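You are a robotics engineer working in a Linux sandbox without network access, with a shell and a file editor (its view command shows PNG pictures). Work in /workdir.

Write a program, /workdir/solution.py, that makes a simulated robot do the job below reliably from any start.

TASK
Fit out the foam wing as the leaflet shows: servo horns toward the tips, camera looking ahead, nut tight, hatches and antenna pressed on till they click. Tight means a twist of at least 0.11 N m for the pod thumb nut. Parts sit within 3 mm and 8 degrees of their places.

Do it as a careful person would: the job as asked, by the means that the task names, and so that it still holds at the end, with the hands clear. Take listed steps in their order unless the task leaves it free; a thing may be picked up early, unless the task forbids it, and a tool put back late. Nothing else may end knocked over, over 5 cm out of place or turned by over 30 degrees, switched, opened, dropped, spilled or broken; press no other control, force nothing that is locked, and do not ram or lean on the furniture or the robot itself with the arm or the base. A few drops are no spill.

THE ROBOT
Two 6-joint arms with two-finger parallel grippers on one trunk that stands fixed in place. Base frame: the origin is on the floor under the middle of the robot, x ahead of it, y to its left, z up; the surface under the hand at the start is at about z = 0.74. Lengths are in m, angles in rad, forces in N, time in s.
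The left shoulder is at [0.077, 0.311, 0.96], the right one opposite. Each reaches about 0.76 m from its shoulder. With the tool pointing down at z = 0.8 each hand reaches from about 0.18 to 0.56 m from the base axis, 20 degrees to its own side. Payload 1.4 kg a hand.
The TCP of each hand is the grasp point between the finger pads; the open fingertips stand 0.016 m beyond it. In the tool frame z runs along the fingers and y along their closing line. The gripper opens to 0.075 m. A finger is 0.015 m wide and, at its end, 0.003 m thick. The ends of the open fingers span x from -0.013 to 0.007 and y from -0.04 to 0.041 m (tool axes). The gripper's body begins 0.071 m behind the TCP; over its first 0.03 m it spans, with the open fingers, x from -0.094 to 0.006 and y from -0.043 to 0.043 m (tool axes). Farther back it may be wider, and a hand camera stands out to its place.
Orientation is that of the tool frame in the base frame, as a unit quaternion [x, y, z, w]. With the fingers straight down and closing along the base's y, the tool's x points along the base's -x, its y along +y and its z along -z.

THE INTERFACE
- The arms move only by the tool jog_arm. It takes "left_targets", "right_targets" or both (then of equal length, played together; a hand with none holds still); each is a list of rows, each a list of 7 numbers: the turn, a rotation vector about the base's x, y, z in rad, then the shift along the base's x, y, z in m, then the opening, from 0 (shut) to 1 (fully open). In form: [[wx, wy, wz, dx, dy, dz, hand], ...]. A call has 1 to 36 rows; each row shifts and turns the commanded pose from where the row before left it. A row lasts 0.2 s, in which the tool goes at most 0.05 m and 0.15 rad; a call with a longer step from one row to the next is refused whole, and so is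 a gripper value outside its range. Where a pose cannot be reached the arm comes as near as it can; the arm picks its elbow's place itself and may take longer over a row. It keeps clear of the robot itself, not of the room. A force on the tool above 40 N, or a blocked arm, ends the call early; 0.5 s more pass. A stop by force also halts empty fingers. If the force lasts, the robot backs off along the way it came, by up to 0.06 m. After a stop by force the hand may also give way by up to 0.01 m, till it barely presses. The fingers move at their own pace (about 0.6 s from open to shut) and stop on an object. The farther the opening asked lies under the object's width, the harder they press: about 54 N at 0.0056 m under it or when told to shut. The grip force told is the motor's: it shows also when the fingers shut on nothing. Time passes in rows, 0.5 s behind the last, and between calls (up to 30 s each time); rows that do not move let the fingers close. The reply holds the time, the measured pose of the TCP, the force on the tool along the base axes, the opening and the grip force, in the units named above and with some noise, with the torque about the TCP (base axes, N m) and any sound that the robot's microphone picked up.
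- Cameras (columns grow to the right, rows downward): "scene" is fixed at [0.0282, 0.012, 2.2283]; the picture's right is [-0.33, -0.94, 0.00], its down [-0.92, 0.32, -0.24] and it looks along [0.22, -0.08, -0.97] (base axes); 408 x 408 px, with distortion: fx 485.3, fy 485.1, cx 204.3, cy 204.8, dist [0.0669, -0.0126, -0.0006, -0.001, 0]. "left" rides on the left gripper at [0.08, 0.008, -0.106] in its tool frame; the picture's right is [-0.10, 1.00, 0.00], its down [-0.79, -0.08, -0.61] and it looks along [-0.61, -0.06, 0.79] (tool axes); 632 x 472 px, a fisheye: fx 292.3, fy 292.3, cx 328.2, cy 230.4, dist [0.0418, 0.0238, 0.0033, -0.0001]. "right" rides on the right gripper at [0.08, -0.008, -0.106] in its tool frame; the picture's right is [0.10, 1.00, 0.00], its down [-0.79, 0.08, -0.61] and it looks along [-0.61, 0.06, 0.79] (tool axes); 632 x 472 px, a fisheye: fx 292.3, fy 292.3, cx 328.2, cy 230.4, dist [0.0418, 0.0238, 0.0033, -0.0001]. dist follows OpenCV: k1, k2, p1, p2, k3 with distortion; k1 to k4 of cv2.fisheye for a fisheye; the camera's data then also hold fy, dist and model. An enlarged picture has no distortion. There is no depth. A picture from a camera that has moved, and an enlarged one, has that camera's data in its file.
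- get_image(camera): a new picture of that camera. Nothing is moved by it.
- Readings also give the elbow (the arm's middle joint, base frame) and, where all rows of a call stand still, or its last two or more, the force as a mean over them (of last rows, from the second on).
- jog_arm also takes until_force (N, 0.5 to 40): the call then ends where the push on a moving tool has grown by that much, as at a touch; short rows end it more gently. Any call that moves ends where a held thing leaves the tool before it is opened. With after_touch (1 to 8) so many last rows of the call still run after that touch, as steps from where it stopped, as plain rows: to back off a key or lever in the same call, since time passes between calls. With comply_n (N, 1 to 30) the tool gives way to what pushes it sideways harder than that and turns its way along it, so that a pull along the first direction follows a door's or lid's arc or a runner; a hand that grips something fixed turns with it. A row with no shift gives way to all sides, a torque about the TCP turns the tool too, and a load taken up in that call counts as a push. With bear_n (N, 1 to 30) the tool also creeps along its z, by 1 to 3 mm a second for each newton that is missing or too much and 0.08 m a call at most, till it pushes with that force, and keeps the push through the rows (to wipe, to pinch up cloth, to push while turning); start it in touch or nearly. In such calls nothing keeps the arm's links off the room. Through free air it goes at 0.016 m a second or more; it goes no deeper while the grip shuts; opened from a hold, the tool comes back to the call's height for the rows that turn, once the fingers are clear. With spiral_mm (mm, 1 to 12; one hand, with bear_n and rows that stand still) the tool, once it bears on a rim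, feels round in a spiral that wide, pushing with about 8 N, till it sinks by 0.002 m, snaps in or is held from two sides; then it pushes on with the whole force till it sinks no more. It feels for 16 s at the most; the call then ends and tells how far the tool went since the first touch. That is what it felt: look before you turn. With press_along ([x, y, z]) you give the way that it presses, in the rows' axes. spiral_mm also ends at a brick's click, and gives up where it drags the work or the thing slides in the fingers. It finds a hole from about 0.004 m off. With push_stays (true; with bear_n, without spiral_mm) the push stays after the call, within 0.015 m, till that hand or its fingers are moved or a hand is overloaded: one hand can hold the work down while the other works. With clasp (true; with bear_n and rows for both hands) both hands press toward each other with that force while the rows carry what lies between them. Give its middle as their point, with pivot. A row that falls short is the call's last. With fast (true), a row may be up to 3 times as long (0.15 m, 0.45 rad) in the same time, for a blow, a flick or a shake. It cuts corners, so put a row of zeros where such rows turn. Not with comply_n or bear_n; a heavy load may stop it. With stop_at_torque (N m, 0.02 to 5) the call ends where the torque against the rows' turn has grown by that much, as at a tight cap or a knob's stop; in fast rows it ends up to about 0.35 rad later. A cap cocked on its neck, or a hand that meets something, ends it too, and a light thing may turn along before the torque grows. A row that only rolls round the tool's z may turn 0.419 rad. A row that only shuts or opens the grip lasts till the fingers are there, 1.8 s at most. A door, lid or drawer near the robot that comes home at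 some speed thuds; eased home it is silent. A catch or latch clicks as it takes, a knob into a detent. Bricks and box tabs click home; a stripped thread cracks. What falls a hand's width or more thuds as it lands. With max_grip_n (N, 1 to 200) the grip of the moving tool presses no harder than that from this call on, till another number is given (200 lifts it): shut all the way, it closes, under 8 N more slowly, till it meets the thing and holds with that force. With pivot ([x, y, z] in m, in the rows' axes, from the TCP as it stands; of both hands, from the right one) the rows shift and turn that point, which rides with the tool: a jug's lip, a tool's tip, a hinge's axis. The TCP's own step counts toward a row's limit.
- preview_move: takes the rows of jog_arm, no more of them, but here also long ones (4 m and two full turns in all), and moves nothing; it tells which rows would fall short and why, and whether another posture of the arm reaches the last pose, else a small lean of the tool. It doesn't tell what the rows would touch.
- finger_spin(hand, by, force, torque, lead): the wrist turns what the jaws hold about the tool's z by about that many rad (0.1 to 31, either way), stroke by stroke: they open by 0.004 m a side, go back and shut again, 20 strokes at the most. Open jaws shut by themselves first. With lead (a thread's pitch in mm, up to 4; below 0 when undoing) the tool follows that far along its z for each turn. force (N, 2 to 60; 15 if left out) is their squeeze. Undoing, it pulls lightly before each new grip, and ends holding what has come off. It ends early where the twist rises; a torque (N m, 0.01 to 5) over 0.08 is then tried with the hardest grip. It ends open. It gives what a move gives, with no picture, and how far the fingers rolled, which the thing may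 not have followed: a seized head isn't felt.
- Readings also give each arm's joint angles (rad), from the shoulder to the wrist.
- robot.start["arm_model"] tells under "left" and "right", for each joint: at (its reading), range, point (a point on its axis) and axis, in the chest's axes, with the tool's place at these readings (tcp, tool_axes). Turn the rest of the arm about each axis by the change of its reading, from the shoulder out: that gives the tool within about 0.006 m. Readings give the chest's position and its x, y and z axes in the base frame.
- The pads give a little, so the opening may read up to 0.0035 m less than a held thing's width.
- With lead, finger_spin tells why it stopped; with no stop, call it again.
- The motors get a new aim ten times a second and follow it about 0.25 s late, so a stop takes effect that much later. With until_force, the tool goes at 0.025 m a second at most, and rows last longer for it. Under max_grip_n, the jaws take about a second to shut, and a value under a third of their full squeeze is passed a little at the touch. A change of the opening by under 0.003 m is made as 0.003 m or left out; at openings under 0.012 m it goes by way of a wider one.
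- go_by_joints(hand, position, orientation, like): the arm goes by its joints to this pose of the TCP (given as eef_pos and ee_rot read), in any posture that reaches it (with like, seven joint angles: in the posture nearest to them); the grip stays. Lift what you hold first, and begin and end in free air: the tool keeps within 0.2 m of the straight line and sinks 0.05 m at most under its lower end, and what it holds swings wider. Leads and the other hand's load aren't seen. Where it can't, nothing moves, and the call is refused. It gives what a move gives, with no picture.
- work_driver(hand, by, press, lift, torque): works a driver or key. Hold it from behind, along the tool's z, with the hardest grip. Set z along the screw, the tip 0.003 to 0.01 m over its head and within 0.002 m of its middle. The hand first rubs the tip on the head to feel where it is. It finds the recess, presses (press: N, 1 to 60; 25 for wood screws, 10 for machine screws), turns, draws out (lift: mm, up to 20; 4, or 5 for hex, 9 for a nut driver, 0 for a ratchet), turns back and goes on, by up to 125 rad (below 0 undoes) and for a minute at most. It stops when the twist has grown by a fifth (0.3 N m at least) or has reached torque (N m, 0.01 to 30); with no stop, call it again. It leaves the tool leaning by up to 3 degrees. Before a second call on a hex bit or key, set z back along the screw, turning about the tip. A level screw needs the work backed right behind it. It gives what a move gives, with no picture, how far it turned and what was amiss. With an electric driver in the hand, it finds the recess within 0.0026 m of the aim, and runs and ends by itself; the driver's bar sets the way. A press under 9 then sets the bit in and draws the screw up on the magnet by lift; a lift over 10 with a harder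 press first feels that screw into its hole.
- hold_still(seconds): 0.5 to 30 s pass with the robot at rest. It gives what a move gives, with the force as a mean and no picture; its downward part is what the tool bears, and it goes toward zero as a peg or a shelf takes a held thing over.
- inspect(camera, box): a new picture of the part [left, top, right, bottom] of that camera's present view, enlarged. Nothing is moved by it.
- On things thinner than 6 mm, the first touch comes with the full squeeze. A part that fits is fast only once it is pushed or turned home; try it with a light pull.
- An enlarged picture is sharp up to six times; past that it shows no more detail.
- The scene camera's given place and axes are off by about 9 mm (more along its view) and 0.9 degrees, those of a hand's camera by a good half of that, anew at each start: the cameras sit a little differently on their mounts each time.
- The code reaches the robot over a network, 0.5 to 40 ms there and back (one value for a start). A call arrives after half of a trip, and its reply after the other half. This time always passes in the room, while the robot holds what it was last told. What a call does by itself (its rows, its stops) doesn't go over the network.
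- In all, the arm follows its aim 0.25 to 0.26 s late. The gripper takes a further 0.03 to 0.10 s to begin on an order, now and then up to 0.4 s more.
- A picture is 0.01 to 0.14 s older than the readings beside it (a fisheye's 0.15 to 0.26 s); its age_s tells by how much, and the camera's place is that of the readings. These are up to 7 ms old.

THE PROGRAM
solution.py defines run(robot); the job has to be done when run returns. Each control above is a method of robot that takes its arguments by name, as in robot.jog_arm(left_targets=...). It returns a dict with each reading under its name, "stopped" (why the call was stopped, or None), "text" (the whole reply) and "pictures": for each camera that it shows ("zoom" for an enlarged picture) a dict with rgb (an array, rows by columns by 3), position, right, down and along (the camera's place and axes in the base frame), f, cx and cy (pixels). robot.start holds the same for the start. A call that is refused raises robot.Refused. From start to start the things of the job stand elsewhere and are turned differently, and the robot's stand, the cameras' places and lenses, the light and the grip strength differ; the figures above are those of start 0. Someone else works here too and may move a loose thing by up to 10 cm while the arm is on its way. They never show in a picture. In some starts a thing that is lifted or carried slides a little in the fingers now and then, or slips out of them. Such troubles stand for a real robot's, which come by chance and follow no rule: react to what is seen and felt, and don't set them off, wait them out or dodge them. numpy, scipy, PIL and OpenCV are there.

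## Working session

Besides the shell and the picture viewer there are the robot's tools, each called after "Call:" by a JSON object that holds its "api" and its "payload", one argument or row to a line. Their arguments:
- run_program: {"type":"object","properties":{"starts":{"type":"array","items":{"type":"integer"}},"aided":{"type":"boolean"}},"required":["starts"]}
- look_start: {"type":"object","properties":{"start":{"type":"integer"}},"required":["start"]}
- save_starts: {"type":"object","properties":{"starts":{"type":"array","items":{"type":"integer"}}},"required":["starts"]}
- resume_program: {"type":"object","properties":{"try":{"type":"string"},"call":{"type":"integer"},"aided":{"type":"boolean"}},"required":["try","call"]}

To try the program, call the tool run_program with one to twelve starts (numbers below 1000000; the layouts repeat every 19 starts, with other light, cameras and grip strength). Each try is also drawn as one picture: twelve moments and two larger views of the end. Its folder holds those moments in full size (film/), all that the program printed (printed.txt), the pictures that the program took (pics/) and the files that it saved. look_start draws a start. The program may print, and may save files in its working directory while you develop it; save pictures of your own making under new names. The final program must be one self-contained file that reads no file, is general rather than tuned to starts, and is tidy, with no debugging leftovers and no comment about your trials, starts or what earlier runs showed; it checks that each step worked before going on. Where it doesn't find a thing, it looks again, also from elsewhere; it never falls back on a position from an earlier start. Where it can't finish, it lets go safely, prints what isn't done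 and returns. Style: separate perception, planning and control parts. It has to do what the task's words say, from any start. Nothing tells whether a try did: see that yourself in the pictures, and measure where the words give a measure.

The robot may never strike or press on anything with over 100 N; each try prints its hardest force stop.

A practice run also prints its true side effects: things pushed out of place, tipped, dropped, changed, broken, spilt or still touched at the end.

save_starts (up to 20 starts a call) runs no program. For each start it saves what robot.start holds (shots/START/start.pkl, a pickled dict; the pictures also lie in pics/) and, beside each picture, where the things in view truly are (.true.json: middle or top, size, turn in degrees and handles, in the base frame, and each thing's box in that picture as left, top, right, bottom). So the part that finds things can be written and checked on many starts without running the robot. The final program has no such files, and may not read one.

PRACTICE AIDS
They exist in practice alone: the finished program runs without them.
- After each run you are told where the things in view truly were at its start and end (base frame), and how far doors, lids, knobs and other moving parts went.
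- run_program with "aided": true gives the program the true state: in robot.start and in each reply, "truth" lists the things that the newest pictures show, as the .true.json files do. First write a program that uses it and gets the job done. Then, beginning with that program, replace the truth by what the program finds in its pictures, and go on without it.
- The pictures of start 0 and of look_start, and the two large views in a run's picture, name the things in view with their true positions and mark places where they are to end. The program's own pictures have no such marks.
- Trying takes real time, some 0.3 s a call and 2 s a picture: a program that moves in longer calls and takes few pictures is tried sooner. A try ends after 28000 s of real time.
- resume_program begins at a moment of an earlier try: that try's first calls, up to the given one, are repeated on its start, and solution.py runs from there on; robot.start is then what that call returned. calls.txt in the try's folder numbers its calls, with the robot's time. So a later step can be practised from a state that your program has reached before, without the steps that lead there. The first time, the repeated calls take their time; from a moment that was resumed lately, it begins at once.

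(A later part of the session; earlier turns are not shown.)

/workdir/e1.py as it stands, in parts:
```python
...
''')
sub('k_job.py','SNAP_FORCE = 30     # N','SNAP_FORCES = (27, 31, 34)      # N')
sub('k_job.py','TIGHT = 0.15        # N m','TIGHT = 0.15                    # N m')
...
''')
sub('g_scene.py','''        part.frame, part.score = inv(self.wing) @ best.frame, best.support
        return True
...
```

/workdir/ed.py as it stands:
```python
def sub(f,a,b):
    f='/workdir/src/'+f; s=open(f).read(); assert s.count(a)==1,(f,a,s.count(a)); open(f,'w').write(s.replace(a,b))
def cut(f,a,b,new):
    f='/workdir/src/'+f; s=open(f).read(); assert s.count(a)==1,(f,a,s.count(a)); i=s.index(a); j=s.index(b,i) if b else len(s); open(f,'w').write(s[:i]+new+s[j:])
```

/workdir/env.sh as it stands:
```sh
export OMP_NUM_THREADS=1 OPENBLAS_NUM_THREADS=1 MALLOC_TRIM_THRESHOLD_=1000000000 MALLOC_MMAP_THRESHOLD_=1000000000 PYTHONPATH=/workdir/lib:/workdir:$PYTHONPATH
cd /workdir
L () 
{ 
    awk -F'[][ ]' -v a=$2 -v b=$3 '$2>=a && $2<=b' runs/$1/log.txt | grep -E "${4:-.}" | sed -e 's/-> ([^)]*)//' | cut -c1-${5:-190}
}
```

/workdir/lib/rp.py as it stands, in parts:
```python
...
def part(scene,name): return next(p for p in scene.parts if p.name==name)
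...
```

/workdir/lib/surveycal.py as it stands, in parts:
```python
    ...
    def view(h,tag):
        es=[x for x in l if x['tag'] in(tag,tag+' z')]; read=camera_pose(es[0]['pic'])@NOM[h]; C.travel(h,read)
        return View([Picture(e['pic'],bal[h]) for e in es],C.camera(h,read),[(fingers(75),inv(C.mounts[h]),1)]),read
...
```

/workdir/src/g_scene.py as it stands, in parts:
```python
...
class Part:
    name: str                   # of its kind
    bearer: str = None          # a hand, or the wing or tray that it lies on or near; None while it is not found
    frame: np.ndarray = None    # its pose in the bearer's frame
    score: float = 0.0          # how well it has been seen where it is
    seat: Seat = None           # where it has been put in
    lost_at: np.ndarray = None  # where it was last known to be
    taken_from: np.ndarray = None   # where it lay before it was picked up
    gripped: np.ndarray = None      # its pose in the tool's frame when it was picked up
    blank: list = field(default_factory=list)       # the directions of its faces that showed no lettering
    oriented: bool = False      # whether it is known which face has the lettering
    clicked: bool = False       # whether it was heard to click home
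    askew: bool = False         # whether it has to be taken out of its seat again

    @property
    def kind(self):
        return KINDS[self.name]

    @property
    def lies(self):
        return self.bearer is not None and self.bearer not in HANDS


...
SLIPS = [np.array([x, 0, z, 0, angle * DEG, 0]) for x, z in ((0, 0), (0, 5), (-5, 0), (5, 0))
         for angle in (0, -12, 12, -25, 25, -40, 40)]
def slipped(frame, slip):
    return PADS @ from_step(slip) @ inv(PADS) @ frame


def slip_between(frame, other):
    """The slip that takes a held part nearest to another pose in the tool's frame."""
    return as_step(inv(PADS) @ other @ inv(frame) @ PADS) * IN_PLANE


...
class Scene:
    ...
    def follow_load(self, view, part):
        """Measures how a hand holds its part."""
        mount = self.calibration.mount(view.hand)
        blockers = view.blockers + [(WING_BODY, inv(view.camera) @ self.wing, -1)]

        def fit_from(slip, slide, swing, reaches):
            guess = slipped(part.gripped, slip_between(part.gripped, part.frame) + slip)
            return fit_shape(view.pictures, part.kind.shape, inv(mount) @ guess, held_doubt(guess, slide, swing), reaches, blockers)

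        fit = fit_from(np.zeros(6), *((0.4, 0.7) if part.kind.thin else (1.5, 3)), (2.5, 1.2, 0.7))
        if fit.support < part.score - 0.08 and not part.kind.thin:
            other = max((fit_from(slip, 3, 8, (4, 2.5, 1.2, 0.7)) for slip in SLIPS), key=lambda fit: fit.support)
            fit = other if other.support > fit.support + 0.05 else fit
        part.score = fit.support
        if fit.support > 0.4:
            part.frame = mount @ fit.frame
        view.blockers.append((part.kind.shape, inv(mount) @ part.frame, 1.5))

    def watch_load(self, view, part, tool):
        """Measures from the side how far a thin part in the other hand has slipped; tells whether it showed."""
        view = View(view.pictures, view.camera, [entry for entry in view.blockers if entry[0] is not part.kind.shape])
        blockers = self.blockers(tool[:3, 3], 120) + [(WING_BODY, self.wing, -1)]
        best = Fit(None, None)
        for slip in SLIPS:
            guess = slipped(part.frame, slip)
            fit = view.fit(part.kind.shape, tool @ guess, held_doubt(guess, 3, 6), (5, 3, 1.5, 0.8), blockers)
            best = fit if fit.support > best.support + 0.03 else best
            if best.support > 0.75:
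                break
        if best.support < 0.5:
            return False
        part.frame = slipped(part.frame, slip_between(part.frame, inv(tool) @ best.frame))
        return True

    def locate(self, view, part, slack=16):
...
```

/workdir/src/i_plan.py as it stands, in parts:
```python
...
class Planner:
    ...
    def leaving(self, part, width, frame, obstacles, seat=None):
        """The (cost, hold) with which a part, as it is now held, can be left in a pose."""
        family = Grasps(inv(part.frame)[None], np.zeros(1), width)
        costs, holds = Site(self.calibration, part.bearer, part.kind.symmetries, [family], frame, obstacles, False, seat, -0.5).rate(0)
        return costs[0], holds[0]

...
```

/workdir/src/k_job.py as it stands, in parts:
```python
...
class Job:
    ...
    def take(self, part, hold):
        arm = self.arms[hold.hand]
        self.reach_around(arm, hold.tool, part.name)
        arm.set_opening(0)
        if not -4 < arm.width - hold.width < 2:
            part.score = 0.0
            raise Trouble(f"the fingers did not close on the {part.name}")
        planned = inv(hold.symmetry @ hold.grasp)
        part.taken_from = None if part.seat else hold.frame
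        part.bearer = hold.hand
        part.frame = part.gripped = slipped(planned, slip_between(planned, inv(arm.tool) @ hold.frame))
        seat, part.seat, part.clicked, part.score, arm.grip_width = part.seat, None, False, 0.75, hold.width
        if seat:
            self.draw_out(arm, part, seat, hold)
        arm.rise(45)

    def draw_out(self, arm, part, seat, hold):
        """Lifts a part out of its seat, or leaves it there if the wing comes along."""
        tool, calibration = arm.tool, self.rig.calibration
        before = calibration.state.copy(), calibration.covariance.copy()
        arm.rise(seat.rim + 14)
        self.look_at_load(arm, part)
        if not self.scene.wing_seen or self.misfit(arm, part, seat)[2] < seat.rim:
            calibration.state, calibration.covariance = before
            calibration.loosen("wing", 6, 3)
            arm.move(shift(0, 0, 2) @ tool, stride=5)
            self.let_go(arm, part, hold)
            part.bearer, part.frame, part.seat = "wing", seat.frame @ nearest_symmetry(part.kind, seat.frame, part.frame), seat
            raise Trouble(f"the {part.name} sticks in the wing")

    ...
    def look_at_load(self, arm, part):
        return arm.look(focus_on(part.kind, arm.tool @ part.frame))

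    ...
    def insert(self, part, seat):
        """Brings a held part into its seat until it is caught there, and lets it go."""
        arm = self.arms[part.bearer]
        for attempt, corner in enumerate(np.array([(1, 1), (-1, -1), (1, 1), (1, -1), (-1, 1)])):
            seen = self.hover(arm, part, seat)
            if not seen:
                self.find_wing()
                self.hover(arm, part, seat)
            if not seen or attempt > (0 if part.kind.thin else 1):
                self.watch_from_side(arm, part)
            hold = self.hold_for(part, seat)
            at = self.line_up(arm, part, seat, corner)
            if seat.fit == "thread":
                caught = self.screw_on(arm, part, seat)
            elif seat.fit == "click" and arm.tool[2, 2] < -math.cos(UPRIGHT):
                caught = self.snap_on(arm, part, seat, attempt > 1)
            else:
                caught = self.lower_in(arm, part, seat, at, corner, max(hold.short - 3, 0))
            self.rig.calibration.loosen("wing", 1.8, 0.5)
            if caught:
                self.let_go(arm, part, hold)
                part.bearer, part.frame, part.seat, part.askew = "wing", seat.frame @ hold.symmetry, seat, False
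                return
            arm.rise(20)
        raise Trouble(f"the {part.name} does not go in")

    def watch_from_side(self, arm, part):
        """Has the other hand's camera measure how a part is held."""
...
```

```bash
cd /workdir; source env.sh; python3 - <<'E'
from ed import *
sub('g_scene.py','''        if fit.support < part.score - 0.08 and not part.kind.thin:
            other = max((fit_from(slip, 3, 8, (4, 2.5, 1.2, 0.7)) for slip in SLIPS), key=lambda fit: fit.support)
            fit = other if other.support > fit.support + 0.05 else fit
''','''        if fit.support < part.score - 0.06 and not part.kind.thin:
            others = [fit_from(slip, 3, 8, (4, 2.5, 1.2, 0.7)) for slip in SLIPS]
            other = max((other for other in others if other.seen > 0.7 * fit.seen), key=merit, default=fit)
            part.in_doubt |= fit.support < 0.4 or merit(other) > merit(fit) + 0.02
            fit = other if merit(other) > merit(fit) + 0.02 else fit
''')
sub('g_scene.py','''        fit = fit_from(np.zeros(6), *((0.4''','''        def merit(fit):
            slip = slip_between(part.frame, mount @ fit.frame)
            return fit.support - 0.01 * np.linalg.norm(slip[:3]) - 0.002 * abs(slip[4]) / DEG

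        fit = fit_from(np.zeros(6), *((0.4''')
sub('g_scene.py','''    askew: bool = False ''','''    in_doubt: bool = False      # whether it seems to have slipped in the fingers
    askew: bool = False ''')
sub('g_scene.py','''Measures from the side how far a thin part in the other hand has slipped''','''Measures from the side how far a part in the other hand has slipped''')
sub('g_scene.py','''        for slip in SLIPS:
            guess = slipped(part.frame, slip)
            fit = view.fit(''','''        for guess in [part.frame] + [slipped(part.gripped, slip) for slip in SLIPS]:
            fit = view.fit(''')
sub('g_scene.py','''        part.frame = slipped(part.frame, slip_between(part.frame, inv(tool) @ best.frame))
''','''        part.frame = slipped(part.frame, slip_between(part.frame, inv(tool) @ best.frame))
        part.in_doubt, part.score = False, 0.0
''')
sub('k_job.py','''            if not seen or attempt > (0 if part.kind.thin else 1):
                self.watch_from_side(arm, part)
''','''            if not seen or part.in_doubt or attempt > (0 if part.kind.thin else 1):
                self.watch_from_side(arm, part)
''')
sub('k_job.py','''        seat, part.seat, part.clicked, part.score, arm.grip_width = part.seat, None, False, 0.75, hold.width
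''','''        seat, part.seat, part.score, arm.grip_width = part.seat, None, 0.75, hold.width
        part.clicked = part.in_doubt = False
''')
sub('k_job.py','''            self.look_at_load(arm, part)
            if hold := self.planner.leaving(''','''            self.look_at_load(arm, part)
            if part.in_doubt:
                self.watch_from_side(arm, part)
            if hold := self.planner.leaving(''')
E
cat src/i_plan.py
```

```text
# ======================================================================================
# Planning: grasps, ways to bring a part to its seat, routes and viewpoints
# ======================================================================================

RAISES = np.array([0, 4, 9, 16, 26, 40.0])      # heights over a grasp at which the hand must be free
LEAST_ROOM = 1.2
CRUISE_ROOM = 25.0
LEAST_MARGIN = 0.07
TIP_DOWN = DOWNWARD @ shift(0, 0, -TIP)         # an upright tool with its fingertips at the origin
NUT_OPENING, SOCKET_OPENING = 26, 28
CORNER_DEPTH = 4.0      # how much deeper than its middle a part's lowest corner goes into a pocket


@dataclass
class Grasps:
    """Poses of the tool in a part's frame that share their orientation, each with a cost."""
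    tools: np.ndarray
    costs: np.ndarray
    width: float


def grasps_toward(kind, grip, closing, approach):
    """Grasps of a pair of faces from one direction, at several places and depths."""
    rotation = np.array([np.cross(closing, approach), closing, approach]).T
    size = np.array(grip.high, float) - grip.low
    narrow = np.sort(np.delete(size, grip.axis))[0]
    spans = [[low + length / 2] if axis == grip.axis else np.arange(low + 0.25, low + length, 0.5)
             for axis, (low, length) in enumerate(zip(grip.low, size))]
    face = np.stack(np.meshgrid(*spans), -1).reshape(-1, 3) @ rotation
    sections, spare = np.array(FINGER_SECTIONS)[::-1].T, max(np.ptp(face[:, 0]) - 11, 0) / 2
    tools, costs = [], []
    for aside in np.linspace(-spare, spare, 2 * min(math.ceil(spare / 4), 3) + 1) + face[:, 0].mean():
        x = face[:, 0] - aside - 1
        first = face[np.abs(x + 1) < 4, 2].min()
        for bite in (3, 4.5, 6, 8, 11, 15):
            z = face[:, 2] - first - bite + TIP
            held = face[(z < TIP) & (z > -5) & (x < 5) & (x > np.interp(z, sections[0], sections[1]))]
            depth = min(len(held) / 4 / min(narrow, 12), bite)
            if depth > 2.4:
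                lever = rotation @ held.mean(0) - kind.centre
                tools.append(pose(rotation @ (aside + 1, face[0, 1], first + bite - TIP), rotation))
                costs.append(0.6 * (5 / depth) ** 2 + 0.5 * np.linalg.norm(lever) / kind.shape.extent + lever[:2] @ lever[:2] / 15 ** 2)
    free = kind.shape.clearance(carried(np.array(tools), hand_spheres(size[grip.axis] + 1)[:, :3]).reshape(-1, 3))
    free = (free.reshape(len(tools), -1) - hand_spheres(0)[:, 3]).min(1) > 0
    order = [number for number in np.argsort(costs) if free[number]]
    return Grasps(np.array(tools)[order], np.array(costs)[order], size[grip.axis]) if order else None


@functools.lru_cache(maxsize=None)
def grasp_families(name):
    """All grasps of a kind of part, less those that only repeat another one by its symmetry."""
    kind, families = KINDS[name], []
    for grip, sign, angle in itertools.product(kind.grips, (1, -1), np.arange(24) * 15 * DEG):
        closing = sign * np.eye(3)[grip.axis]
        approach = turn(closing, angle)[:3, :3] @ np.roll(closing, 1)
        repeats = any(np.allclose((symmetry @ family.tools[0])[:3, 1:3].T, (closing, approach), atol=0.01)
                      for symmetry in kind.symmetries[1:] for family in families)
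        if not repeats and (family := grasps_toward(kind, grip, closing, approach)):
            families.append(family)
    return families


def raised(tools, heights, way=Z):
    """The poses moved along a direction by each of the heights; this adds an axis to the stack."""
    result = np.repeat(tools[..., None, :, :], len(heights), -3)
    result[..., :3, 3] += np.outer(heights, way)
    return result


def way_out(tool):
    """The steepest direction in which open fingers slide off a part."""
    return unit(Z - tool[2, 1] * tool[:3, 1])


@dataclass
class Hold:
    """How a hand takes or leaves a part at one place."""
    hand: str
    frame: np.ndarray       # the part's pose
    symmetry: np.ndarray    # the turn of the part that the grasp refers to
    grasp: np.ndarray
    width: float
    opening: float
    short: float = 0.0      # how far over its pose the part is let go

    @property
    def tool(self):
        return shift(0, 0, self.short) @ self.frame @ self.symmetry @ self.grasp


@dataclass
class Carry:
    """One way of a part: to a seat, or else to a stop on the table."""
    cost: float = np.inf
    take: Hold = None
    leave: Hold = None
    seat: Seat = None


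class Site:
    """Rates the grasps with which a hand can take or leave a part in a given pose."""

    def __init__(self, calibration, hand, symmetries, families, frame, obstacles, taking, seat=None, least_room=LEAST_ROOM):
        self.calibration, self.hand, self.symmetries, self.families = calibration, hand, symmetries, families
        self.frame, self.obstacles, self.taking, self.seat, self.least_room = frame, obstacles, taking, seat, least_room
        self.rated = {}
        frames = frame @ np.array(symmetries)
        self.bounds = self.reach_cost(frames[:, None] @ np.array([family.tools[0] for family in families]), 0.1)
        self.bound = self.bounds.min(0)

    def reach_cost(self, tools, leniency=0.0):
        margin = self.calibration.margin(self.hand, raised(tools, RAISES[[0, -1]])).min(-1) + leniency
        tilt, skew_grip = np.arccos(np.clip(-tools[..., 2, 2], -1, 1)), np.abs(tools[..., 2, 1])
        cost = 0.8 * (tilt / (45 * DEG)) ** 2 + 40 * np.maximum(0.3 - margin, 0) ** 2 + 2 * skew_grip
        fits = (margin > LEAST_MARGIN * self.least_room / LEAST_ROOM) & (skew_grip < 0.6) & (tilt < 80 * DEG)
        if self.seat:
            lean = -np.sign(tools[..., 2, 0]) * tilt / DEG
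            fits &= (lean > self.seat.leans[0]) & (lean < self.seat.leans[1])
        return np.where(fits, cost, np.inf)

    def options(self, width):
        """The (opening, height of letting go, cost) to choose from."""
        if self.taking:
            return [(max(width + 2 * slack, 12), 0, 0) for slack in (4.5, 2.8)]
        spare = self.seat.caught if self.seat else 0
        return [(max(width + 4, 12), short, 0.5 * short / max(spare, 1)) for short in np.linspace(0, spare, 1 + math.ceil(spare / 1.8))]

    def rate(self, number):
        """For each grasp of a family its cost here and the hold that has this cost."""
        if number not in self.rated:
            family = self.families[number]
            costs, holds = np.full(len(family.tools), np.inf), [None] * len(family.tools)
            for index in np.argsort(self.bounds[:, number])[:8]:
                if self.bounds[index, number] + 0.3 >= costs.min():
                    break
                symmetry = self.symmetries[index]
                for opening, short, extra in self.options(family.width):
                    tools = shift(0, 0, short) @ self.frame @ symmetry @ family.tools
                    cost = self.reach_cost(tools) + extra
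                    cost[cost < costs] += self.room_cost(tools[cost < costs], opening, family.width)
                    for better in np.flatnonzero(cost < costs):
                        costs[better] = cost[better]
                        holds[better] = Hold(self.hand, self.frame, symmetry, family.tools[better], family.width, opening, short)
            self.rated[number] = costs, holds
        return self.rated[number]

    def room_cost(self, tools, opening, width):
        if not len(tools):
            return 0
        kinematics = self.calibration.kinematics[self.hand]
        room = self.obstacles.room_for_arm(kinematics, tools, opening, 4)
        if (free := room > self.least_room).any():
            sweep = raised(tools[free], RAISES[1:], way_out(tools[0]))
            room[free] = np.minimum(room[free], self.obstacles.room_for_arm(kinematics, sweep, opening, 4).min(-1))
        room = np.minimum(room, (opening - width) / 2) if self.taking else room
        return np.where(room > self.least_room, (4 - room) ** 2 / 7, np.inf)

    def least(self, number):
        return (self.rate(number)[0] + self.families[number].costs).min()

    def least_with(self, extras, limit):
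        """The least cost here, if it is under a limit, with an extra cost for each family."""
        best = np.inf
        for number in np.argsort(self.bound + extras):
            if self.bound[number] + extras[number] < min(best, limit):
                best = min(best, self.least(number) + extras[number])
        return best


def best_carry(source, target, limit=np.inf):
    """The cheapest carry from one site to another that costs less than `limit`."""
    best = Carry(limit)
    bounds = source.bound + target.bound + [family.costs[0] for family in source.families]
    for number in np.argsort(bounds):
        if bounds[number] >= best.cost:
            break
        if source.least(number) + target.bound[number] < best.cost:
            (take_costs, takes), (leave_costs, leaves) = source.rate(number), target.rate(number)
            costs = take_costs + leave_costs + source.families[number].costs
            if costs.min() < best.cost:
                best = Carry(costs.min(), takes[costs.argmin()], leaves[costs.argmin()], target.seat)
    return best if best.take else Carry()


def cheapest(carries):
    return min(carries, key=lambda carry: carry.cost, default=Carry())


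def way_in(seat, corner):
    """The (offset from the seat, lean) through which a part comes to the mouth of its seat.  Into a
    pocket it dips with one corner, which is then pushed into the pocket's corner; over a slot it is
    swept until one end drops in."""
    half = KINDS[seat.kind].shape.solids[0].high[:2]
    if seat.fit == "pocket":
        dip = np.minimum((CORNER_DEPTH / 2 - corner * np.array(seat.rise) / 2) / (half - 1), 15 * DEG)
        offsets = [(-2 * corner, 9), (-2 * corner, 4), (-2 * corner, 1.5), (2 * corner, 1)]
    elif seat.fit == "slot":
        along = np.array([seat.kind == "fin", seat.kind == "spar"])
        dip, lead = 3 * DEG * along, -corner * np.where(along, 4, 2)
        offsets = [(lead, 9), (lead, 3), (lead, -0.5), (3 * corner, -3)]
    else:
        dip, offsets = (0, 0), [(np.zeros(2), height) for height in (9, 4, 1.5)]
    lean = np.r_[-corner[1] * dip[1], corner[0] * dip[0], 0]
    return [(np.r_[aside, seat.rim + height], lean) for aside, height in offsets]


class Planner:
    """Chooses hands, grasps, stops and routes for the scene as it is known."""
    DETOUR = 2.5        # what setting a part down on the way costs

    def __init__(self, scene):
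        self.scene, self.calibration = scene, scene.calibration

    def obstacles(self, *left_out, wing=None):
        return Obstacles(self.scene.furniture(wing) + self.scene.lying(*left_out, wing=wing))

    def sites(self, part, frame, obstacles, taking, seat=None):
        return [Site(self.calibration, hand, part.kind.symmetries, grasp_families(part.name), frame, obstacles, taking, seat)
                for hand in HANDS]

    def plan(self, part, seat):
        """The first carry of the cheapest way to bring a lying part to its seat."""
        obstacles = self.obstacles(part)
        sources = self.sites(part, self.scene.where(part), obstacles, True)
        targets = self.sites(part, self.scene.wing @ seat.frame, obstacles, False, seat)
        best = cheapest(map(best_carry, sources, targets))
        if best.cost > 2 * self.DETOUR:
            best = cheapest([best, self.by_way_of_stop(part, seat, sources, targets, best.cost - self.DETOUR)])
        return best

    def still_fits(self, part, hold):
        """A planned hold, moved to where the part has now been seen; None if the fingers have no room there."""
        frame = self.scene.where(part)
        frame = frame @ nearest_symmetry(part.kind, frame, hold.frame)
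        moved = Hold(hold.hand, frame, hold.symmetry, hold.grasp, hold.width, hold.opening)
        sweep = raised(moved.tool, RAISES, way_out(moved.tool))
        room = self.obstacles(part).room_for_arm(self.calibration.kinematics[hold.hand], sweep, hold.opening, 4).min()
        distance, angle = gap(frame, hold.frame)
        reached = self.calibration.margin(hold.hand, moved.tool) > LEAST_MARGIN / 2
        return moved if distance < 15 and angle < 12 * DEG and reached and room > LEAST_ROOM / 3 else None

    def leaving(self, part, width, frame, obstacles, seat=None):
        """The (cost, hold) with which a part, as it is now held, can be left in a pose."""
        family = Grasps(inv(part.frame)[None], np.zeros(1), width)
        costs, holds = Site(self.calibration, part.bearer, part.kind.symmetries, [family], frame, obstacles, False, seat, -0.5).rate(0)
        return costs[0], holds[0]

    def put_aside(self, part, width):
        """A hold with which a part, as it is now held, can be set down somewhere; or None."""
        obstacles = self.obstacles()
        stops = self.table_stops(part, obstacles, 3) + ([] if part.taken_from is None else [(part.taken_from, 0.6)])
        choices = [self.leaving(part, width, frame, obstacles) + (extra,) for frame, extra in stops]
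        return min(choices, key=lambda choice: choice[0] + 3 * choice[2], default=(0, None))[1]

    def table_stops(self, part, obstacles, count):
        """Poses in which a part can be set down on the table, each with a cost."""
        kind = part.kind
        stops = [(kind.resting(down, angle * DEG, *spot), 0 if down[2] < -0.99 else 0.5)
                 for spot in self.free_spots(part, obstacles)[:count] for down in kind.rests[part.name == "fin":]
                 for angle in np.arange(0, 360 / (kind.turns if abs(down[2]) > 0.99 else 1), 22.5)]
        return [stop for stop in stops if obstacles.room(apply(stop[0], kind.shape.skin) * (1, 1, 0) + (TABLE + 6) * Z, 0, 5) > 4.9]

    def free_spots(self, part, obstacles):
        """Places on the table between the things, where both arms reach well."""
        corners = np.vstack([apply(frame, shape.corners) for shape, frame in self.scene.furniture() if shape is not SHELF])
        hull = ConvexHull(corners[corners[:, 2] < TABLE + 30, :2]).equations
        spots = table_grid(TABLE + 0.0, 15).reshape(-1, 3)
        spots = spots[(spots[:, :2] @ hull[:, :2].T + hull[:, 2]).max(1) < 10]
        radius = min(np.linalg.norm((part.kind.shape.corners - part.kind.spot)[:, :2], axis=1).max(), 30) + 12
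        rings = np.vstack([circle(0, 0, 6, share * radius, 16) for share in (0.3, 0.65, 1)])
        spots = spots[obstacles.room(spots[:, None] + rings, 0, 5) > 4.9]
        reach = np.max([np.linalg.norm(spots - kinematics.base, axis=1) for kinematics in self.calibration.kinematics.values()], 0)
        chosen = []
        for spot in spots[np.argsort(reach + 3 * np.maximum(270 - spots[:, 0], 0))]:
            if len(chosen) < 8 and all(np.linalg.norm(spot - other) > 55 for other in chosen):
                chosen.append(spot)
        return chosen

    def by_way_of_stop(self, part, seat, sources, targets, limit):
        """A carry to a stop from which further carries lead to the seat.  A fin, which does not stand
        by itself, can stop in the other fin's socket."""
        obstacles = self.obstacles(part)
        stops = [(frame, extra + 3 * (part.name == "fin"), None) for frame, extra in self.table_stops(part, obstacles, 8)]
        stops += [(self.scene.wing @ other.frame, 0, other) for other in SEATS if other.kind == part.name == "fin"
                  and other is not seat and all(fitted.seat is not other for fitted in self.scene.parts)]
        least = [[np.array([site.least(number) if bound < 6 else np.inf for number, bound in enumerate(site.bound)])
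                  for site in ends] for ends in (sources, targets)]
        sites = [self.sites(part, frame, obstacles, False, socket) for frame, _, socket in stops]
        if not sites:
            return Carry()
        reach, extras = np.array([[site.bound for site in pair] for pair in sites]), np.array([stop[1] for stop in stops])
        into, onward = ((reach + ends).min((1, 2)) for ends in least)
        further = np.full(len(stops), np.inf)       # the least cost from a stop by way of more stops
        for _ in range(2):
            via = (reach + (extras + np.minimum(onward, further))[:, None, None]).min(0) + 2 * self.DETOUR
            further = (reach + via + [family.costs[0] for family in sources[0].families]).min((1, 2))
        bounds, best = into + extras + np.minimum(onward, further), Carry(limit)
        for number in np.argsort(bounds)[:60]:
            if bounds[number] + 0.4 >= best.cost:
                break
            first = cheapest(map(best_carry, sources, sites[number]))
            if first.take:
                again, limit = self.sites(part, stops[number][0], obstacles, True), best.cost - first.cost
                rest = cheapest(best_carry(*ends, limit) for ends in zip(again, targets)).cost
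                if further[number] < onward[number]:
                    rest = min(rest, *(site.least_with(costs, limit) for site, costs in zip(again, via)))
                first.cost += extras[number] + rest
                best = cheapest([best, first])
        return Carry(best.cost + self.DETOUR, best.take, best.leave, best.seat) if best.take else Carry()

    def best_pose(self, hand, tools, costs, opening, lift, others=()):
        """The (cost, pose) of the best among some poses of a tool that is to be free from `lift` over them."""
        kinematics = self.calibration.kinematics[hand]
        margin = self.calibration.margin(hand, raised(tools, RAISES[[0, -1]])).min(-1)
        room = self.obstacles().room_for_arm(kinematics, shift(0, 0, lift) @ tools, opening, 7)
        distance = Obstacles(others).room_for_arm(kinematics, shift(0, 0, 30) @ tools, opening, 40)
        costs = costs + 40 * np.maximum(0.3 - margin, 0) ** 2 + (7 - room) / 3 + (40 - distance) / 15
        costs = np.where((margin > LEAST_MARGIN) & (room > 2) & (distance > 12), costs, np.inf)
        return costs.min(), tools[costs.argmin()]

    def touch(self, point):
        """A hand and a pose of its tool, as upright as can be, whose shut fingertips lie on a point."""
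        turns, choices = list(itertools.product((0, 10, 20, 30, 45), range(-90, 91, 30))), []
        costs = np.array([(tilt / 15) ** 2 + abs(roll) / 150 for tilt, roll in turns])
        for hand in HANDS:
            tools = [shift(*point) @ self.facing(hand, point) @ turn(Y, -tilt * DEG) @ turn(Z, roll * DEG) @ TIP_DOWN for tilt, roll in turns]
            choices.append((*self.best_pose(hand, np.array(tools), costs, 0, 9), hand))
        cost, tool, hand = min(choices, key=lambda choice: choice[0])
        return (hand, tool) if cost < np.inf else (None, None)

    def facing(self, hand, point):
        """The turn that takes x to the direction from an arm's base to a point."""
        return turn(Z, math.atan2(*(point - self.calibration.kinematics[hand].base)[1::-1]))

    def rolls(self, hand, tool, way, opening, others):
        """The poses of a tool rolled round the stud, as far as it can go one way; 1 is the way that tightens."""
        axis, kinematics = self.scene.wing @ shift(STUD_X, 0, 0), self.calibration.kinematics[hand]
        tools = np.array([axis @ turn(Z, -way * angle * DEG) @ inv(axis) @ tool for angle in range(0, 221, 5)])
        obstacles = self.obstacles(*[part for part in self.scene.parts if part.name == "nut"])
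        room = obstacles.room_for_arm(kinematics, shift(0, 0, 4) @ tools, opening, 4)
        distance = Obstacles(others).room_for_arm(kinematics, shift(0, 0, 15) @ tools, opening, 12)
        free = (self.calibration.margin(hand, tools) > 0.16) & (room > 2) & (distance >= min(distance[0] - 1, 10))
        return tools[:max(np.argmin(np.r_[free, False]), 1)]

    def stroke(self, hand, height, others=()):
        """The poses through which a hand turns the nut, which stands at a height over its seat, in one go."""
        point = apply(self.scene.wing @ NUT_SEAT.frame, (0, 0, max(height, 0.8) + 4.5))
        tools = [shift(*point) @ self.facing(hand, point) @ turn(Y, -lean * DEG) @ TIP_DOWN for lean in (15, 24, 33)]
        strokes = [np.array([*self.rolls(hand, tool, -1, 20, others)[:0:-1], *self.rolls(hand, tool, 1, 20, others)]) for tool in tools]
        return max(strokes, key=lambda stroke: min(len(stroke), 30))

    def steadying(self, hand, others):
        """A pose in which a hand holds the wing by a fin's socket, as clear of some shapes as can be; or None."""
        ways = list(itertools.product((54, 79, 104), range(-45, 46, 15), (0, np.pi)))
        tools = [self.scene.wing @ shift(x, SIDE[hand] * 202, 16) @ turn(Y, lean * DEG) @ turn(Z, flip) @ TIP_DOWN for x, lean, flip in ways]
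        costs = np.array([(lean / 45) ** 2 + abs(x - 79) / 50 for x, lean, _ in ways])
        cost, tool = self.best_pose(hand, np.array(tools), costs, SOCKET_OPENING, 2, others)
        return tool if cost < np.inf else None

    def wing_goal(self):
        """Where the wing is to be slid so that all its seats are in reach; None if they are."""
        wing, base = self.scene.wing, self.calibration.kinematics["right"].base
        farthest = np.clip(base[0] + math.sqrt(max(490 ** 2 - (wing[1, 3] - base[1]) ** 2, 0)) - STUD_X, 345, 400)
        if 312 < wing[0, 3] < farthest and abs(heading(wing)) < 14 * DEG:
            return None
        middle = np.mean([frame[1, 3] for _, frame in self.scene.trays()]) if len(self.scene.trays()) == 2 else wing[1, 3]
        return shift(np.clip(wing[0, 3], 332, max(farthest - 25, 332)), np.clip(wing[1, 3], middle - 12, middle + 12), TABLE)

    def wing_carry(self, goal):
        """How a hand takes the wing by its fuselage and draws it to a pose."""
        ends = (-93, 88) if goal[0, 3] < self.scene.wing[0, 3] else (88, -93)
        families = [Grasps(np.array([shift(x, 0, 13) @ turn(Y, lean * DEG) @ turn(Z, flip) @ TIP_DOWN for x in ends]),
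                           np.array([0, 2.0]), FUSELAGE_WIDTH) for lean in range(-45, 46, 15) for flip in (0, np.pi)]
        return cheapest(best_carry(*[Site(self.calibration, hand, [np.eye(4)], families, wing, self.obstacles(wing=wing), True)
                                     for wing in (self.scene.wing, goal)]) for hand in HANDS)

    def route(self, hand, start, goal, opening, others):
        """Poses that lead a hand and its load from start to goal clear of everything, or None."""
        kinematics, part = self.calibration.kinematics[hand], self.scene.load(hand)
        obstacles, load = self.obstacles().plus(others), part and (part.kind.shape, part.frame)
        ends = kinematics.angles(np.array([start, goal]))
        choices = [ends[:0]]
        for level in (TABLE + 110, TABLE + 160, TABLE + 220):
            lifted = np.array([shift(0, 0, max(level - end[2, 3], 0)) @ end for end in (start, goal)])
            choices.append(np.clip(kinematics.angles(lifted), *(kinematics.limits + (0.08, -0.08)).T))
        hub = kinematics.angles(shift(*kinematics.base + (340, 0, 0)) @ DOWNWARD)
        hubs = np.where([True, False, False, False, False, True], ends, hub)
        choices += [np.array([choices[2][0], *hubs, choices[2][1]]), hubs]
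        best = (-np.inf, None)
        for vias in choices:
            corners = np.vstack([ends[0], vias, ends[1]])
            angles = np.vstack([corners[:1]] + [np.linspace(a, b, math.ceil(np.abs(b - a).max() / 0.05) + 1)[1:]
                                                for a, b in zip(corners, corners[1:])])
            tools = kinematics.tool(angles)
            room = obstacles.room_for_arm(kinematics, tools, opening, CRUISE_ROOM, load)
            along = np.r_[0, np.cumsum(np.linalg.norm(np.diff(tools[:, :3, 3], axis=0), axis=1))]
            needed = np.minimum(min(room[0], 0.6 * room[0]) + 0.15 * along, 0.6 * room[-1] + 0.15 * (along[-1] - along))
            spare = (room - np.minimum(needed, CRUISE_ROOM - 1)).min()
            if spare >= 0:
                return np.array([*tools[1:-1], goal])
            if room.min() >= min(room[0], room[-1], 6) and spare > best[0]:
                best = spare, np.array([*tools[1:-1], goal])
        return best[1]

    def viewpoint(self, hand, target, distance, others, used=(), along=-Z):
        """A pose from which the hand's camera sees a point, about along the given direction and unlike
        the views used so far."""
        kinematics, mount = self.calibration.kinematics[hand], self.calibration.mounts[hand]
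        bearing = math.atan2(*(target - kinematics.base)[1::-1])
        tools, costs = [], []
        for swing, pitch, slant in itertools.product(np.arange(-125, 126, 25), (-80, -60, -40, -20, 0, 15), (20, 40)):
            rotation = (turn(Z, bearing + swing * DEG) @ turn(Y, pitch * DEG) @ DOWNWARD)[:3, :3]
            sight = rotation @ (-math.sin(slant * DEG), 0, math.cos(slant * DEG))
            tools.append(pose(target - distance * sight - rotation @ mount[:3, 3], rotation))
            alike = max((math.exp(-(np.linalg.norm(sight - other) / 0.45) ** 2) for other in used), default=0)
            costs.append(4 * (1 - sight @ along) + abs(swing) / 250 + abs(pitch) / 100 + 3 * alike)
        tools, part = np.array(tools), self.scene.load(hand)
        room = self.obstacles().plus(others).room_for_arm(kinematics, tools, FULL_OPENING, CRUISE_ROOM,
                                                          part and (part.kind.shape, part.frame))
        costs = np.where((self.calibration.margin(hand, tools) > 0.1) & (room >= CRUISE_ROOM), costs, np.inf)
        return (costs.min(), tools[costs.argmin()]) if np.isfinite(costs.min()) else (np.inf, None)

    def hemmed_in(self, hand, tool, opening):
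        part = self.scene.load(hand)
        load = part and (part.kind.shape, part.frame)
        return self.obstacles().room_for_arm(self.calibration.kinematics[hand], tool, opening, 12, load) < 12

    def parking(self, hand):
        """Where a hand waits, out of the other's way."""
        return shift(*self.calibration.kinematics[hand].base) @ turn(Z, SIDE[hand] * 45 * DEG) @ shift(290, 0, 0) @ DOWNWARD
```

```bash
cd /workdir; cat t7.py; cat lib/truthscene.py; cat src/h_arm.py | sed -n 1,160p
```

```text
from truthscene import *
import time
def tl(h): return '%.0f'%(np.arccos(min(-h.tool[2,2],1))/DEG)
only=sys.argv[1].split(',')
for i in map(int,sys.argv[2:]):
    S=truth_scene(i); P=Planner(S); out=[]; t0=time.time()
    g=P.wing_goal()
    if g is not None: S.calibration.put("wing",g)
    for seat in SEATS:
        parts=[p for p in S.parts if p.name==seat.kind and not p.seat and p.bearer]
        if not parts: out.append(seat.name[:8]+' absent'); continue
        part=parts[0]
        if seat.kind in only:
            f=S.where(part); msg=seat.name[:9]+str(f[:3,3].round())+':'
            for leg in range(4):
                c,part=min(((P.plan(p,seat),p) for p in parts),key=lambda e:e[0].cost); parts=[part]
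                if not c.take: msg+='NONE'; break
                msg+=f"{c.take.hand[0].upper()}{tl(c.take)}/{tl(c.leave)}"+f'({c.cost:.1f})'
                if c.seat is seat: break
                msg+='}' if c.seat else '>'; S.lay(part,c.leave.frame); part.seat=c.seat
            out.append(msg)
        part.bearer,part.frame,part.seat='wing',seat.frame,seat
    print(i,'%.0fs'%(time.time()-t0),' '.join(out),flush=True)
from cal import *
import os
def frame_of(t,kind):
    K=KINDS[kind]; f=turn(Z,(t['yaw']+90)*DEG)
    if t['tilt']>60: f=f@turn(Y,np.pi/2)
    c=apply(f,K.shape.middle); return shift(t['centre'][0]*1000-c[0],t['centre'][1]*1000-c[1],t['foot_top_z'][0]*1000-apply(f,K.shape.corners)[:,2].min())@f
def extras(i):
    fn=f'/workdir/v/extra{i}.pkl'
    if not os.path.exists(fn):
        _,NOM,M=pickle.load(open('/workdir/fingercal.pkl','rb'))
        C,V=load_survey(i); S=Scene(C,{h:inv(NOM[h]) for h in HANDS}); l=survey_log(i)
        e=[e for e in l if e['tag']=='survey left2'][0]; v=View([Picture(e['pic'])],C.camera('left',camera_pose(e['pic'])@NOM['left']),V['left',0].blockers)
        v.pictures=[Picture(e['pic'],foam_balance(v,S.wing))]
        S.leaflet,sc=search_leaflet(v,S.wing)
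        parts=[p for p in S.parts if p.name in('spar','nut','antenna','tail hatch','nose hatch')]
        for k in (0,1): S.search(V['right',k],parts,C.place('hatch tray')[:3,3])
        pickle.dump((S.wing,S.leaflet,{p.name:S.where(p) for p in parts if p.bearer},C.place('hatch tray')),open(fn,'wb'))
    return pickle.load(open(fn,'rb'))
def truth_scene(i):
    r=pickle.load(open(f'/workdir/shots/{i}/start.pkl','rb')); T=truth(i)
    C=Calibration({h:Kinematics(r['arm_model'][h],np.array(r['chest position'])) for h in HANDS},{h:np.eye(4) for h in HANDS},['wing',*[t.name for t in TRAYS.values()]])
    _,NOM,M=pickle.load(open('/workdir/fingercal.pkl','rb')); C.mounts={h:inv(NOM[h]) for h in HANDS}
    S=Scene(C,C.mounts); wing,leaf,found,htray=extras(i)
    w=[t for t in T if t['name']=='foam wing'][0]; C.put('wing',shift(w['centre'][0]*1000,w['centre'][1]*1000,740)@turn(Z,(w['yaw']+90)*DEG))
    S.leaflet=S.wing@inv(wing)@leaf
    for t in T:
        k=NAMES.get(t['name'])
        p=next((p for p in S.parts if p.name==k and p.bearer is None),None)
        if p: p.bearer,p.frame,p.score='table',frame_of(t,k),1
    fins=sorted([p for p in S.parts if p.name=='fin' and p.bearer],key=lambda p:p.frame[0,3]); C.put('gear tray',fins[0].frame@inv(TRAYS['left'].holders[0][1]))
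    if len(fins)<2: p=[p for p in S.parts if p.name=='fin'][1]; p.bearer,p.frame='table',C.place('gear tray')@TRAYS['left'].holders[1][1]
    sp=S.parts[0]; f=sp.frame@inv(TRAYS['right'].holders[0][1]); C.put('hatch tray',f if abs(heading(f))<1.5 else sp.frame@turn(Z,np.pi)@inv(TRAYS['right'].holders[0][1]))
    for p in S.parts:
        if p.bearer is None and found.get(p.name) is not None:
            f=C.place('hatch tray')@inv(htray)@found[p.name]; p.bearer,p.frame='table',f
            low=apply(f,p.kind.shape.corners)[:,2].min()
            if low<740: p.frame=shift(0,0,740-low)@f
    for p in S.parts:
        if p.bearer=='table': f=p.frame; p.bearer=None; S.lay(p,f); p.oriented=True
    return S
# ======================================================================================
# Planning: what an arm can reach and what it would touch
# ======================================================================================

DOWNWARD = pose(rotation=np.diag([-1.0, 1, -1]))


class Kinematics:
    """An arm with a turning base, three pitch joints in one plane, a side tilt and a roll.
    The methods also take stacks of poses or of joint angles."""

    def __init__(self, model, chest):
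        moving = [0, 1, 3, 4, 5, 6]
        points = (np.array(model["point"])[moving] + chest) * 1000
        axes, at = np.array(model["axis"])[moving], np.array(model["at"])[moving]
        tcp = (np.array(model["tcp"]) + chest) * 1000
        self.base = np.r_[points[0, :2], points[1, 2]]
        self.shoulder = np.linalg.norm(points[1] - self.base)
        upper, fore = points[2] - points[1], points[3] - points[2]
        self.upper, self.fore = np.linalg.norm(upper), np.linalg.norm(fore)
        self.wrist = np.linalg.norm(np.cross(points[4] - points[3], axes[4]))
        centre = points[5] + (points[4] - points[5]) @ axes[5] * axes[5]
        self.centre = np.array(model["tool_axes"]) @ (centre - tcp)      # where tilt and roll axes meet
        self.elbow_offset = at[2] - np.arccos(unit(upper) @ unit(fore))
        self.limits = np.array(model["range"])[moving]
        self.limits[0], self.limits[2, 0] = (-2.4, 2.4), self.elbow_offset + 0.2

    def angles(self, tool):
        """The joint angles for a pose.  Where that is too far away, the elbow is straight."""
        centre = tool[..., :3, 3] + tool[..., :3, :3] @ self.centre - self.base
        yaw = np.arctan2(centre[..., 1], centre[..., 0])
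        out, side = level_axes(yaw)
        pitch = np.arctan2(dot(tool[..., :3, 2], out), tool[..., 2, 2]) % (2 * np.pi)
        radial = dot(centre, out) - self.shoulder - self.wrist * np.sin(pitch)
        height = centre[..., 2] - self.wrist * np.cos(pitch)
        cosine = (radial ** 2 + height ** 2 - self.upper ** 2 - self.fore ** 2) / (2 * self.upper * self.fore)
        bend = np.arccos(np.clip(cosine, -1, 1))
        lift = np.arctan2(radial, height) - np.arctan2(self.fore * np.sin(bend), self.upper + self.fore * np.cos(bend))
        elbow, tilt_axis = bend + self.elbow_offset, leaning(out, pitch + np.pi / 2)
        return np.stack([yaw, lift, elbow, pitch - lift - elbow, np.arccos(np.clip(dot(tool[..., :3, 2], side), -1, 1)),
                         -np.arctan2(dot(tool[..., :3, 1], tilt_axis), dot(tool[..., :3, 0], tilt_axis))], -1)

    def margin(self, angles):
        """How far the joints are from their limits; a straight elbow is shunned most, as it moves in jerks."""
        return np.minimum((angles - self.limits[:, 0]) * (1, 1, 0.55, 1, 1, 1), self.limits[:, 1] - angles).min(-1)

    def joints(self, angles):
        """A point on each joint's axis, and the axes."""
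        yaw, lift, bend, wrist, tilt, _ = np.moveaxis(angles, -1, 0)
        out, side = level_axes(yaw)
        pitch = lift + bend + wrist
        shoulder = self.base + self.shoulder * out
        elbow = shoulder + self.upper * leaning(out, lift)
        wrist = elbow + self.fore * leaning(out, lift + bend - self.elbow_offset)
        centre = wrist + self.wrist * leaning(out, pitch)
        roll_axis = np.sin(tilt)[..., None] * leaning(out, pitch) + np.cos(tilt)[..., None] * side
        return (np.stack([self.base + 0 * out, shoulder, elbow, wrist, centre, centre], -2),
                np.stack([Z + 0 * out, side, side, side, leaning(out, pitch + np.pi / 2), roll_axis], -2))

    def tool(self, angles):
        points, axes = self.joints(angles)
        z, roll = axes[..., 5, :], angles[..., 5:]
        x = np.cos(roll) * axes[..., 4, :] + np.sin(roll) * np.cross(z, axes[..., 4, :])
        result = np.zeros(angles.shape[:-1] + (4, 4)) + np.eye(4)
        result[..., :3, :3] = np.stack([x, np.cross(z, x), z], -1)
        result[..., :3, 3] = points[..., 5, :] - result[..., :3, :3] @ self.centre
        return result

    def screws(self, tool):
        """One column for each joint: the small step in the base frame that a turn of it makes."""
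        points, axes = self.joints(self.angles(tool))
        return np.vstack([np.cross(points, axes).T, axes.T])

    def links(self, tool):
        """Centres of spheres of LINK_RADIUS that cover the forearm and the wrist."""
        points, _ = self.joints(self.angles(tool))
        return np.array([[1, 0, 0], [0.75, 0.25, 0], [0.5, 0.5, 0], [0.25, 0.75, 0], [0, 1, 0], [0, 0, 1]]) @ points[..., 2:5, :]


def level_axes(yaw):
    cosine, sine = np.cos(yaw), np.sin(yaw)
    return np.stack([cosine, sine, 0 * yaw], -1), np.stack([-sine, cosine, 0 * yaw], -1)


def leaning(out, angle):
    """The direction that leans from upright toward `out` by an angle."""
    return np.sin(angle)[..., None] * out + np.cos(angle)[..., None] * Z


LINK_RADIUS = 48.0


@functools.lru_cache(maxsize=64)
def hand_spheres(opening):
    """Rows of (x, y, z, radius) in the tool's frame that cover the fingers, the gripper and its camera."""
    sections, rows = np.array(FINGER_SECTIONS)[::-1].T, []
    for z in (16, 14.5, 12, 9, 5, 0, -5, -12, -20, -30, -42, -55):
        back, inner, outer = (np.interp(z, sections[0], column) for column in sections[1:])
        for x in np.linspace(back, 4 if z == TIP else 5.6, math.ceil((5.6 - back) / (3.5 if z >= 5 else 9)) + 1):
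            rows += [(x, sign * (opening / 2 + y), z, 0) for y in (inner, outer) for sign in (1, -1)]
    rows += [(x, y, -82, 22) for x in (-78, -44, -10) for y in (-44, -15, 15, 44)]
    rows += [(-44, 0, z, 42) for z in (-125, -160)] + [(88, 0, -116, 30), (45, 0, -128, 22), (10, 0, -135, 22)]
    return np.array(rows)


def carried(tools, points):
    """Points of the tool's frame in the base frame, for a stack of poses."""
    return points @ np.swapaxes(tools[..., :3, :3], -1, -2) + tools[..., None, :3, 3]


def arm_obstacles(kinematics, tool, opening):
    """An arm as a list of (shape, pose)."""
    links = kinematics.links(tool)
    centres = [*links, *np.linspace(kinematics.base, links[0], 4, endpoint=False)]
    return [(fingers(round(opening)), tool), (HAND_BACK, tool)] + [(LINK, shift(*centre)) for centre in centres]


HAND_BACK = Shape([box(-82, -6, -38, 38, -200, -101, "black"), box(-6, 112, -24, 24, -150, -92, "black")], spacing=1000)
LINK = Shape([lathe([(44, -72), (75, -31), (75, 31), (44, 72)], "black", sides=8)], spacing=1000)


class Obstacles:
    """The table and some shapes on or over it."""

    def __init__(self, things):
        self.things = list(things)

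    def plus(self, things):
        return Obstacles(self.things + list(things))

    def room(self, centres, radii, enough):
        """For each set of spheres in a stack, the least gap to anything, up to `enough`."""
        points, radii = centres.reshape(-1, 3), np.broadcast_to(radii, centres.shape[:-1]).ravel()
        room = np.minimum(points[:, 2] - radii - TABLE, enough)
        low, high = points - (radii + enough)[:, None], points + (radii + enough)[:, None]
        lowest, highest = low.min(0), high.max(0)
        for shape, frame in self.things:
            corners = apply(frame, shape.corners)
            if np.any(corners.min(0) > highest) or np.any(corners.max(0) < lowest):
                continue
            near = np.flatnonzero(low[:, 2] < corners[:, 2].max())
            near = near[np.all((low[near] < corners.max(0)) & (high[near] > corners.min(0)), 1)]
            local = apply(inv(frame), points[near])
            for solid in shape.solids:
                outside = np.maximum(solid.low - local, local - solid.high).max(1)
                close = np.flatnonzero(outside - radii[near] < room[near])
                distance = np.maximum((local[close] @ solid.normals.T - solid.offsets).max(1), outside[close])
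                room[near[close]] = np.minimum(room[near[close]], distance - radii[near[close]])
        return room.reshape(centres.shape[:-1]).min(-1)

    def room_for_arm(self, kinematics, tools, opening, enough, load=None):
        """The same for an arm in a stack of poses; `load` is the (shape, pose in the tool) of what it holds."""
        spheres = hand_spheres(round(opening, 1))
        if load:
            spheres = np.vstack([spheres, np.pad(apply(load[1], load[0].skin), ((0, 0), (0, 1)))])
        centres = np.concatenate([carried(tools, spheres[:, :3]), kinematics.links(tools)], -2)
        return self.room(centres, np.r_[spheres[:, 3], [LINK_RADIUS] * 6], enough)
```

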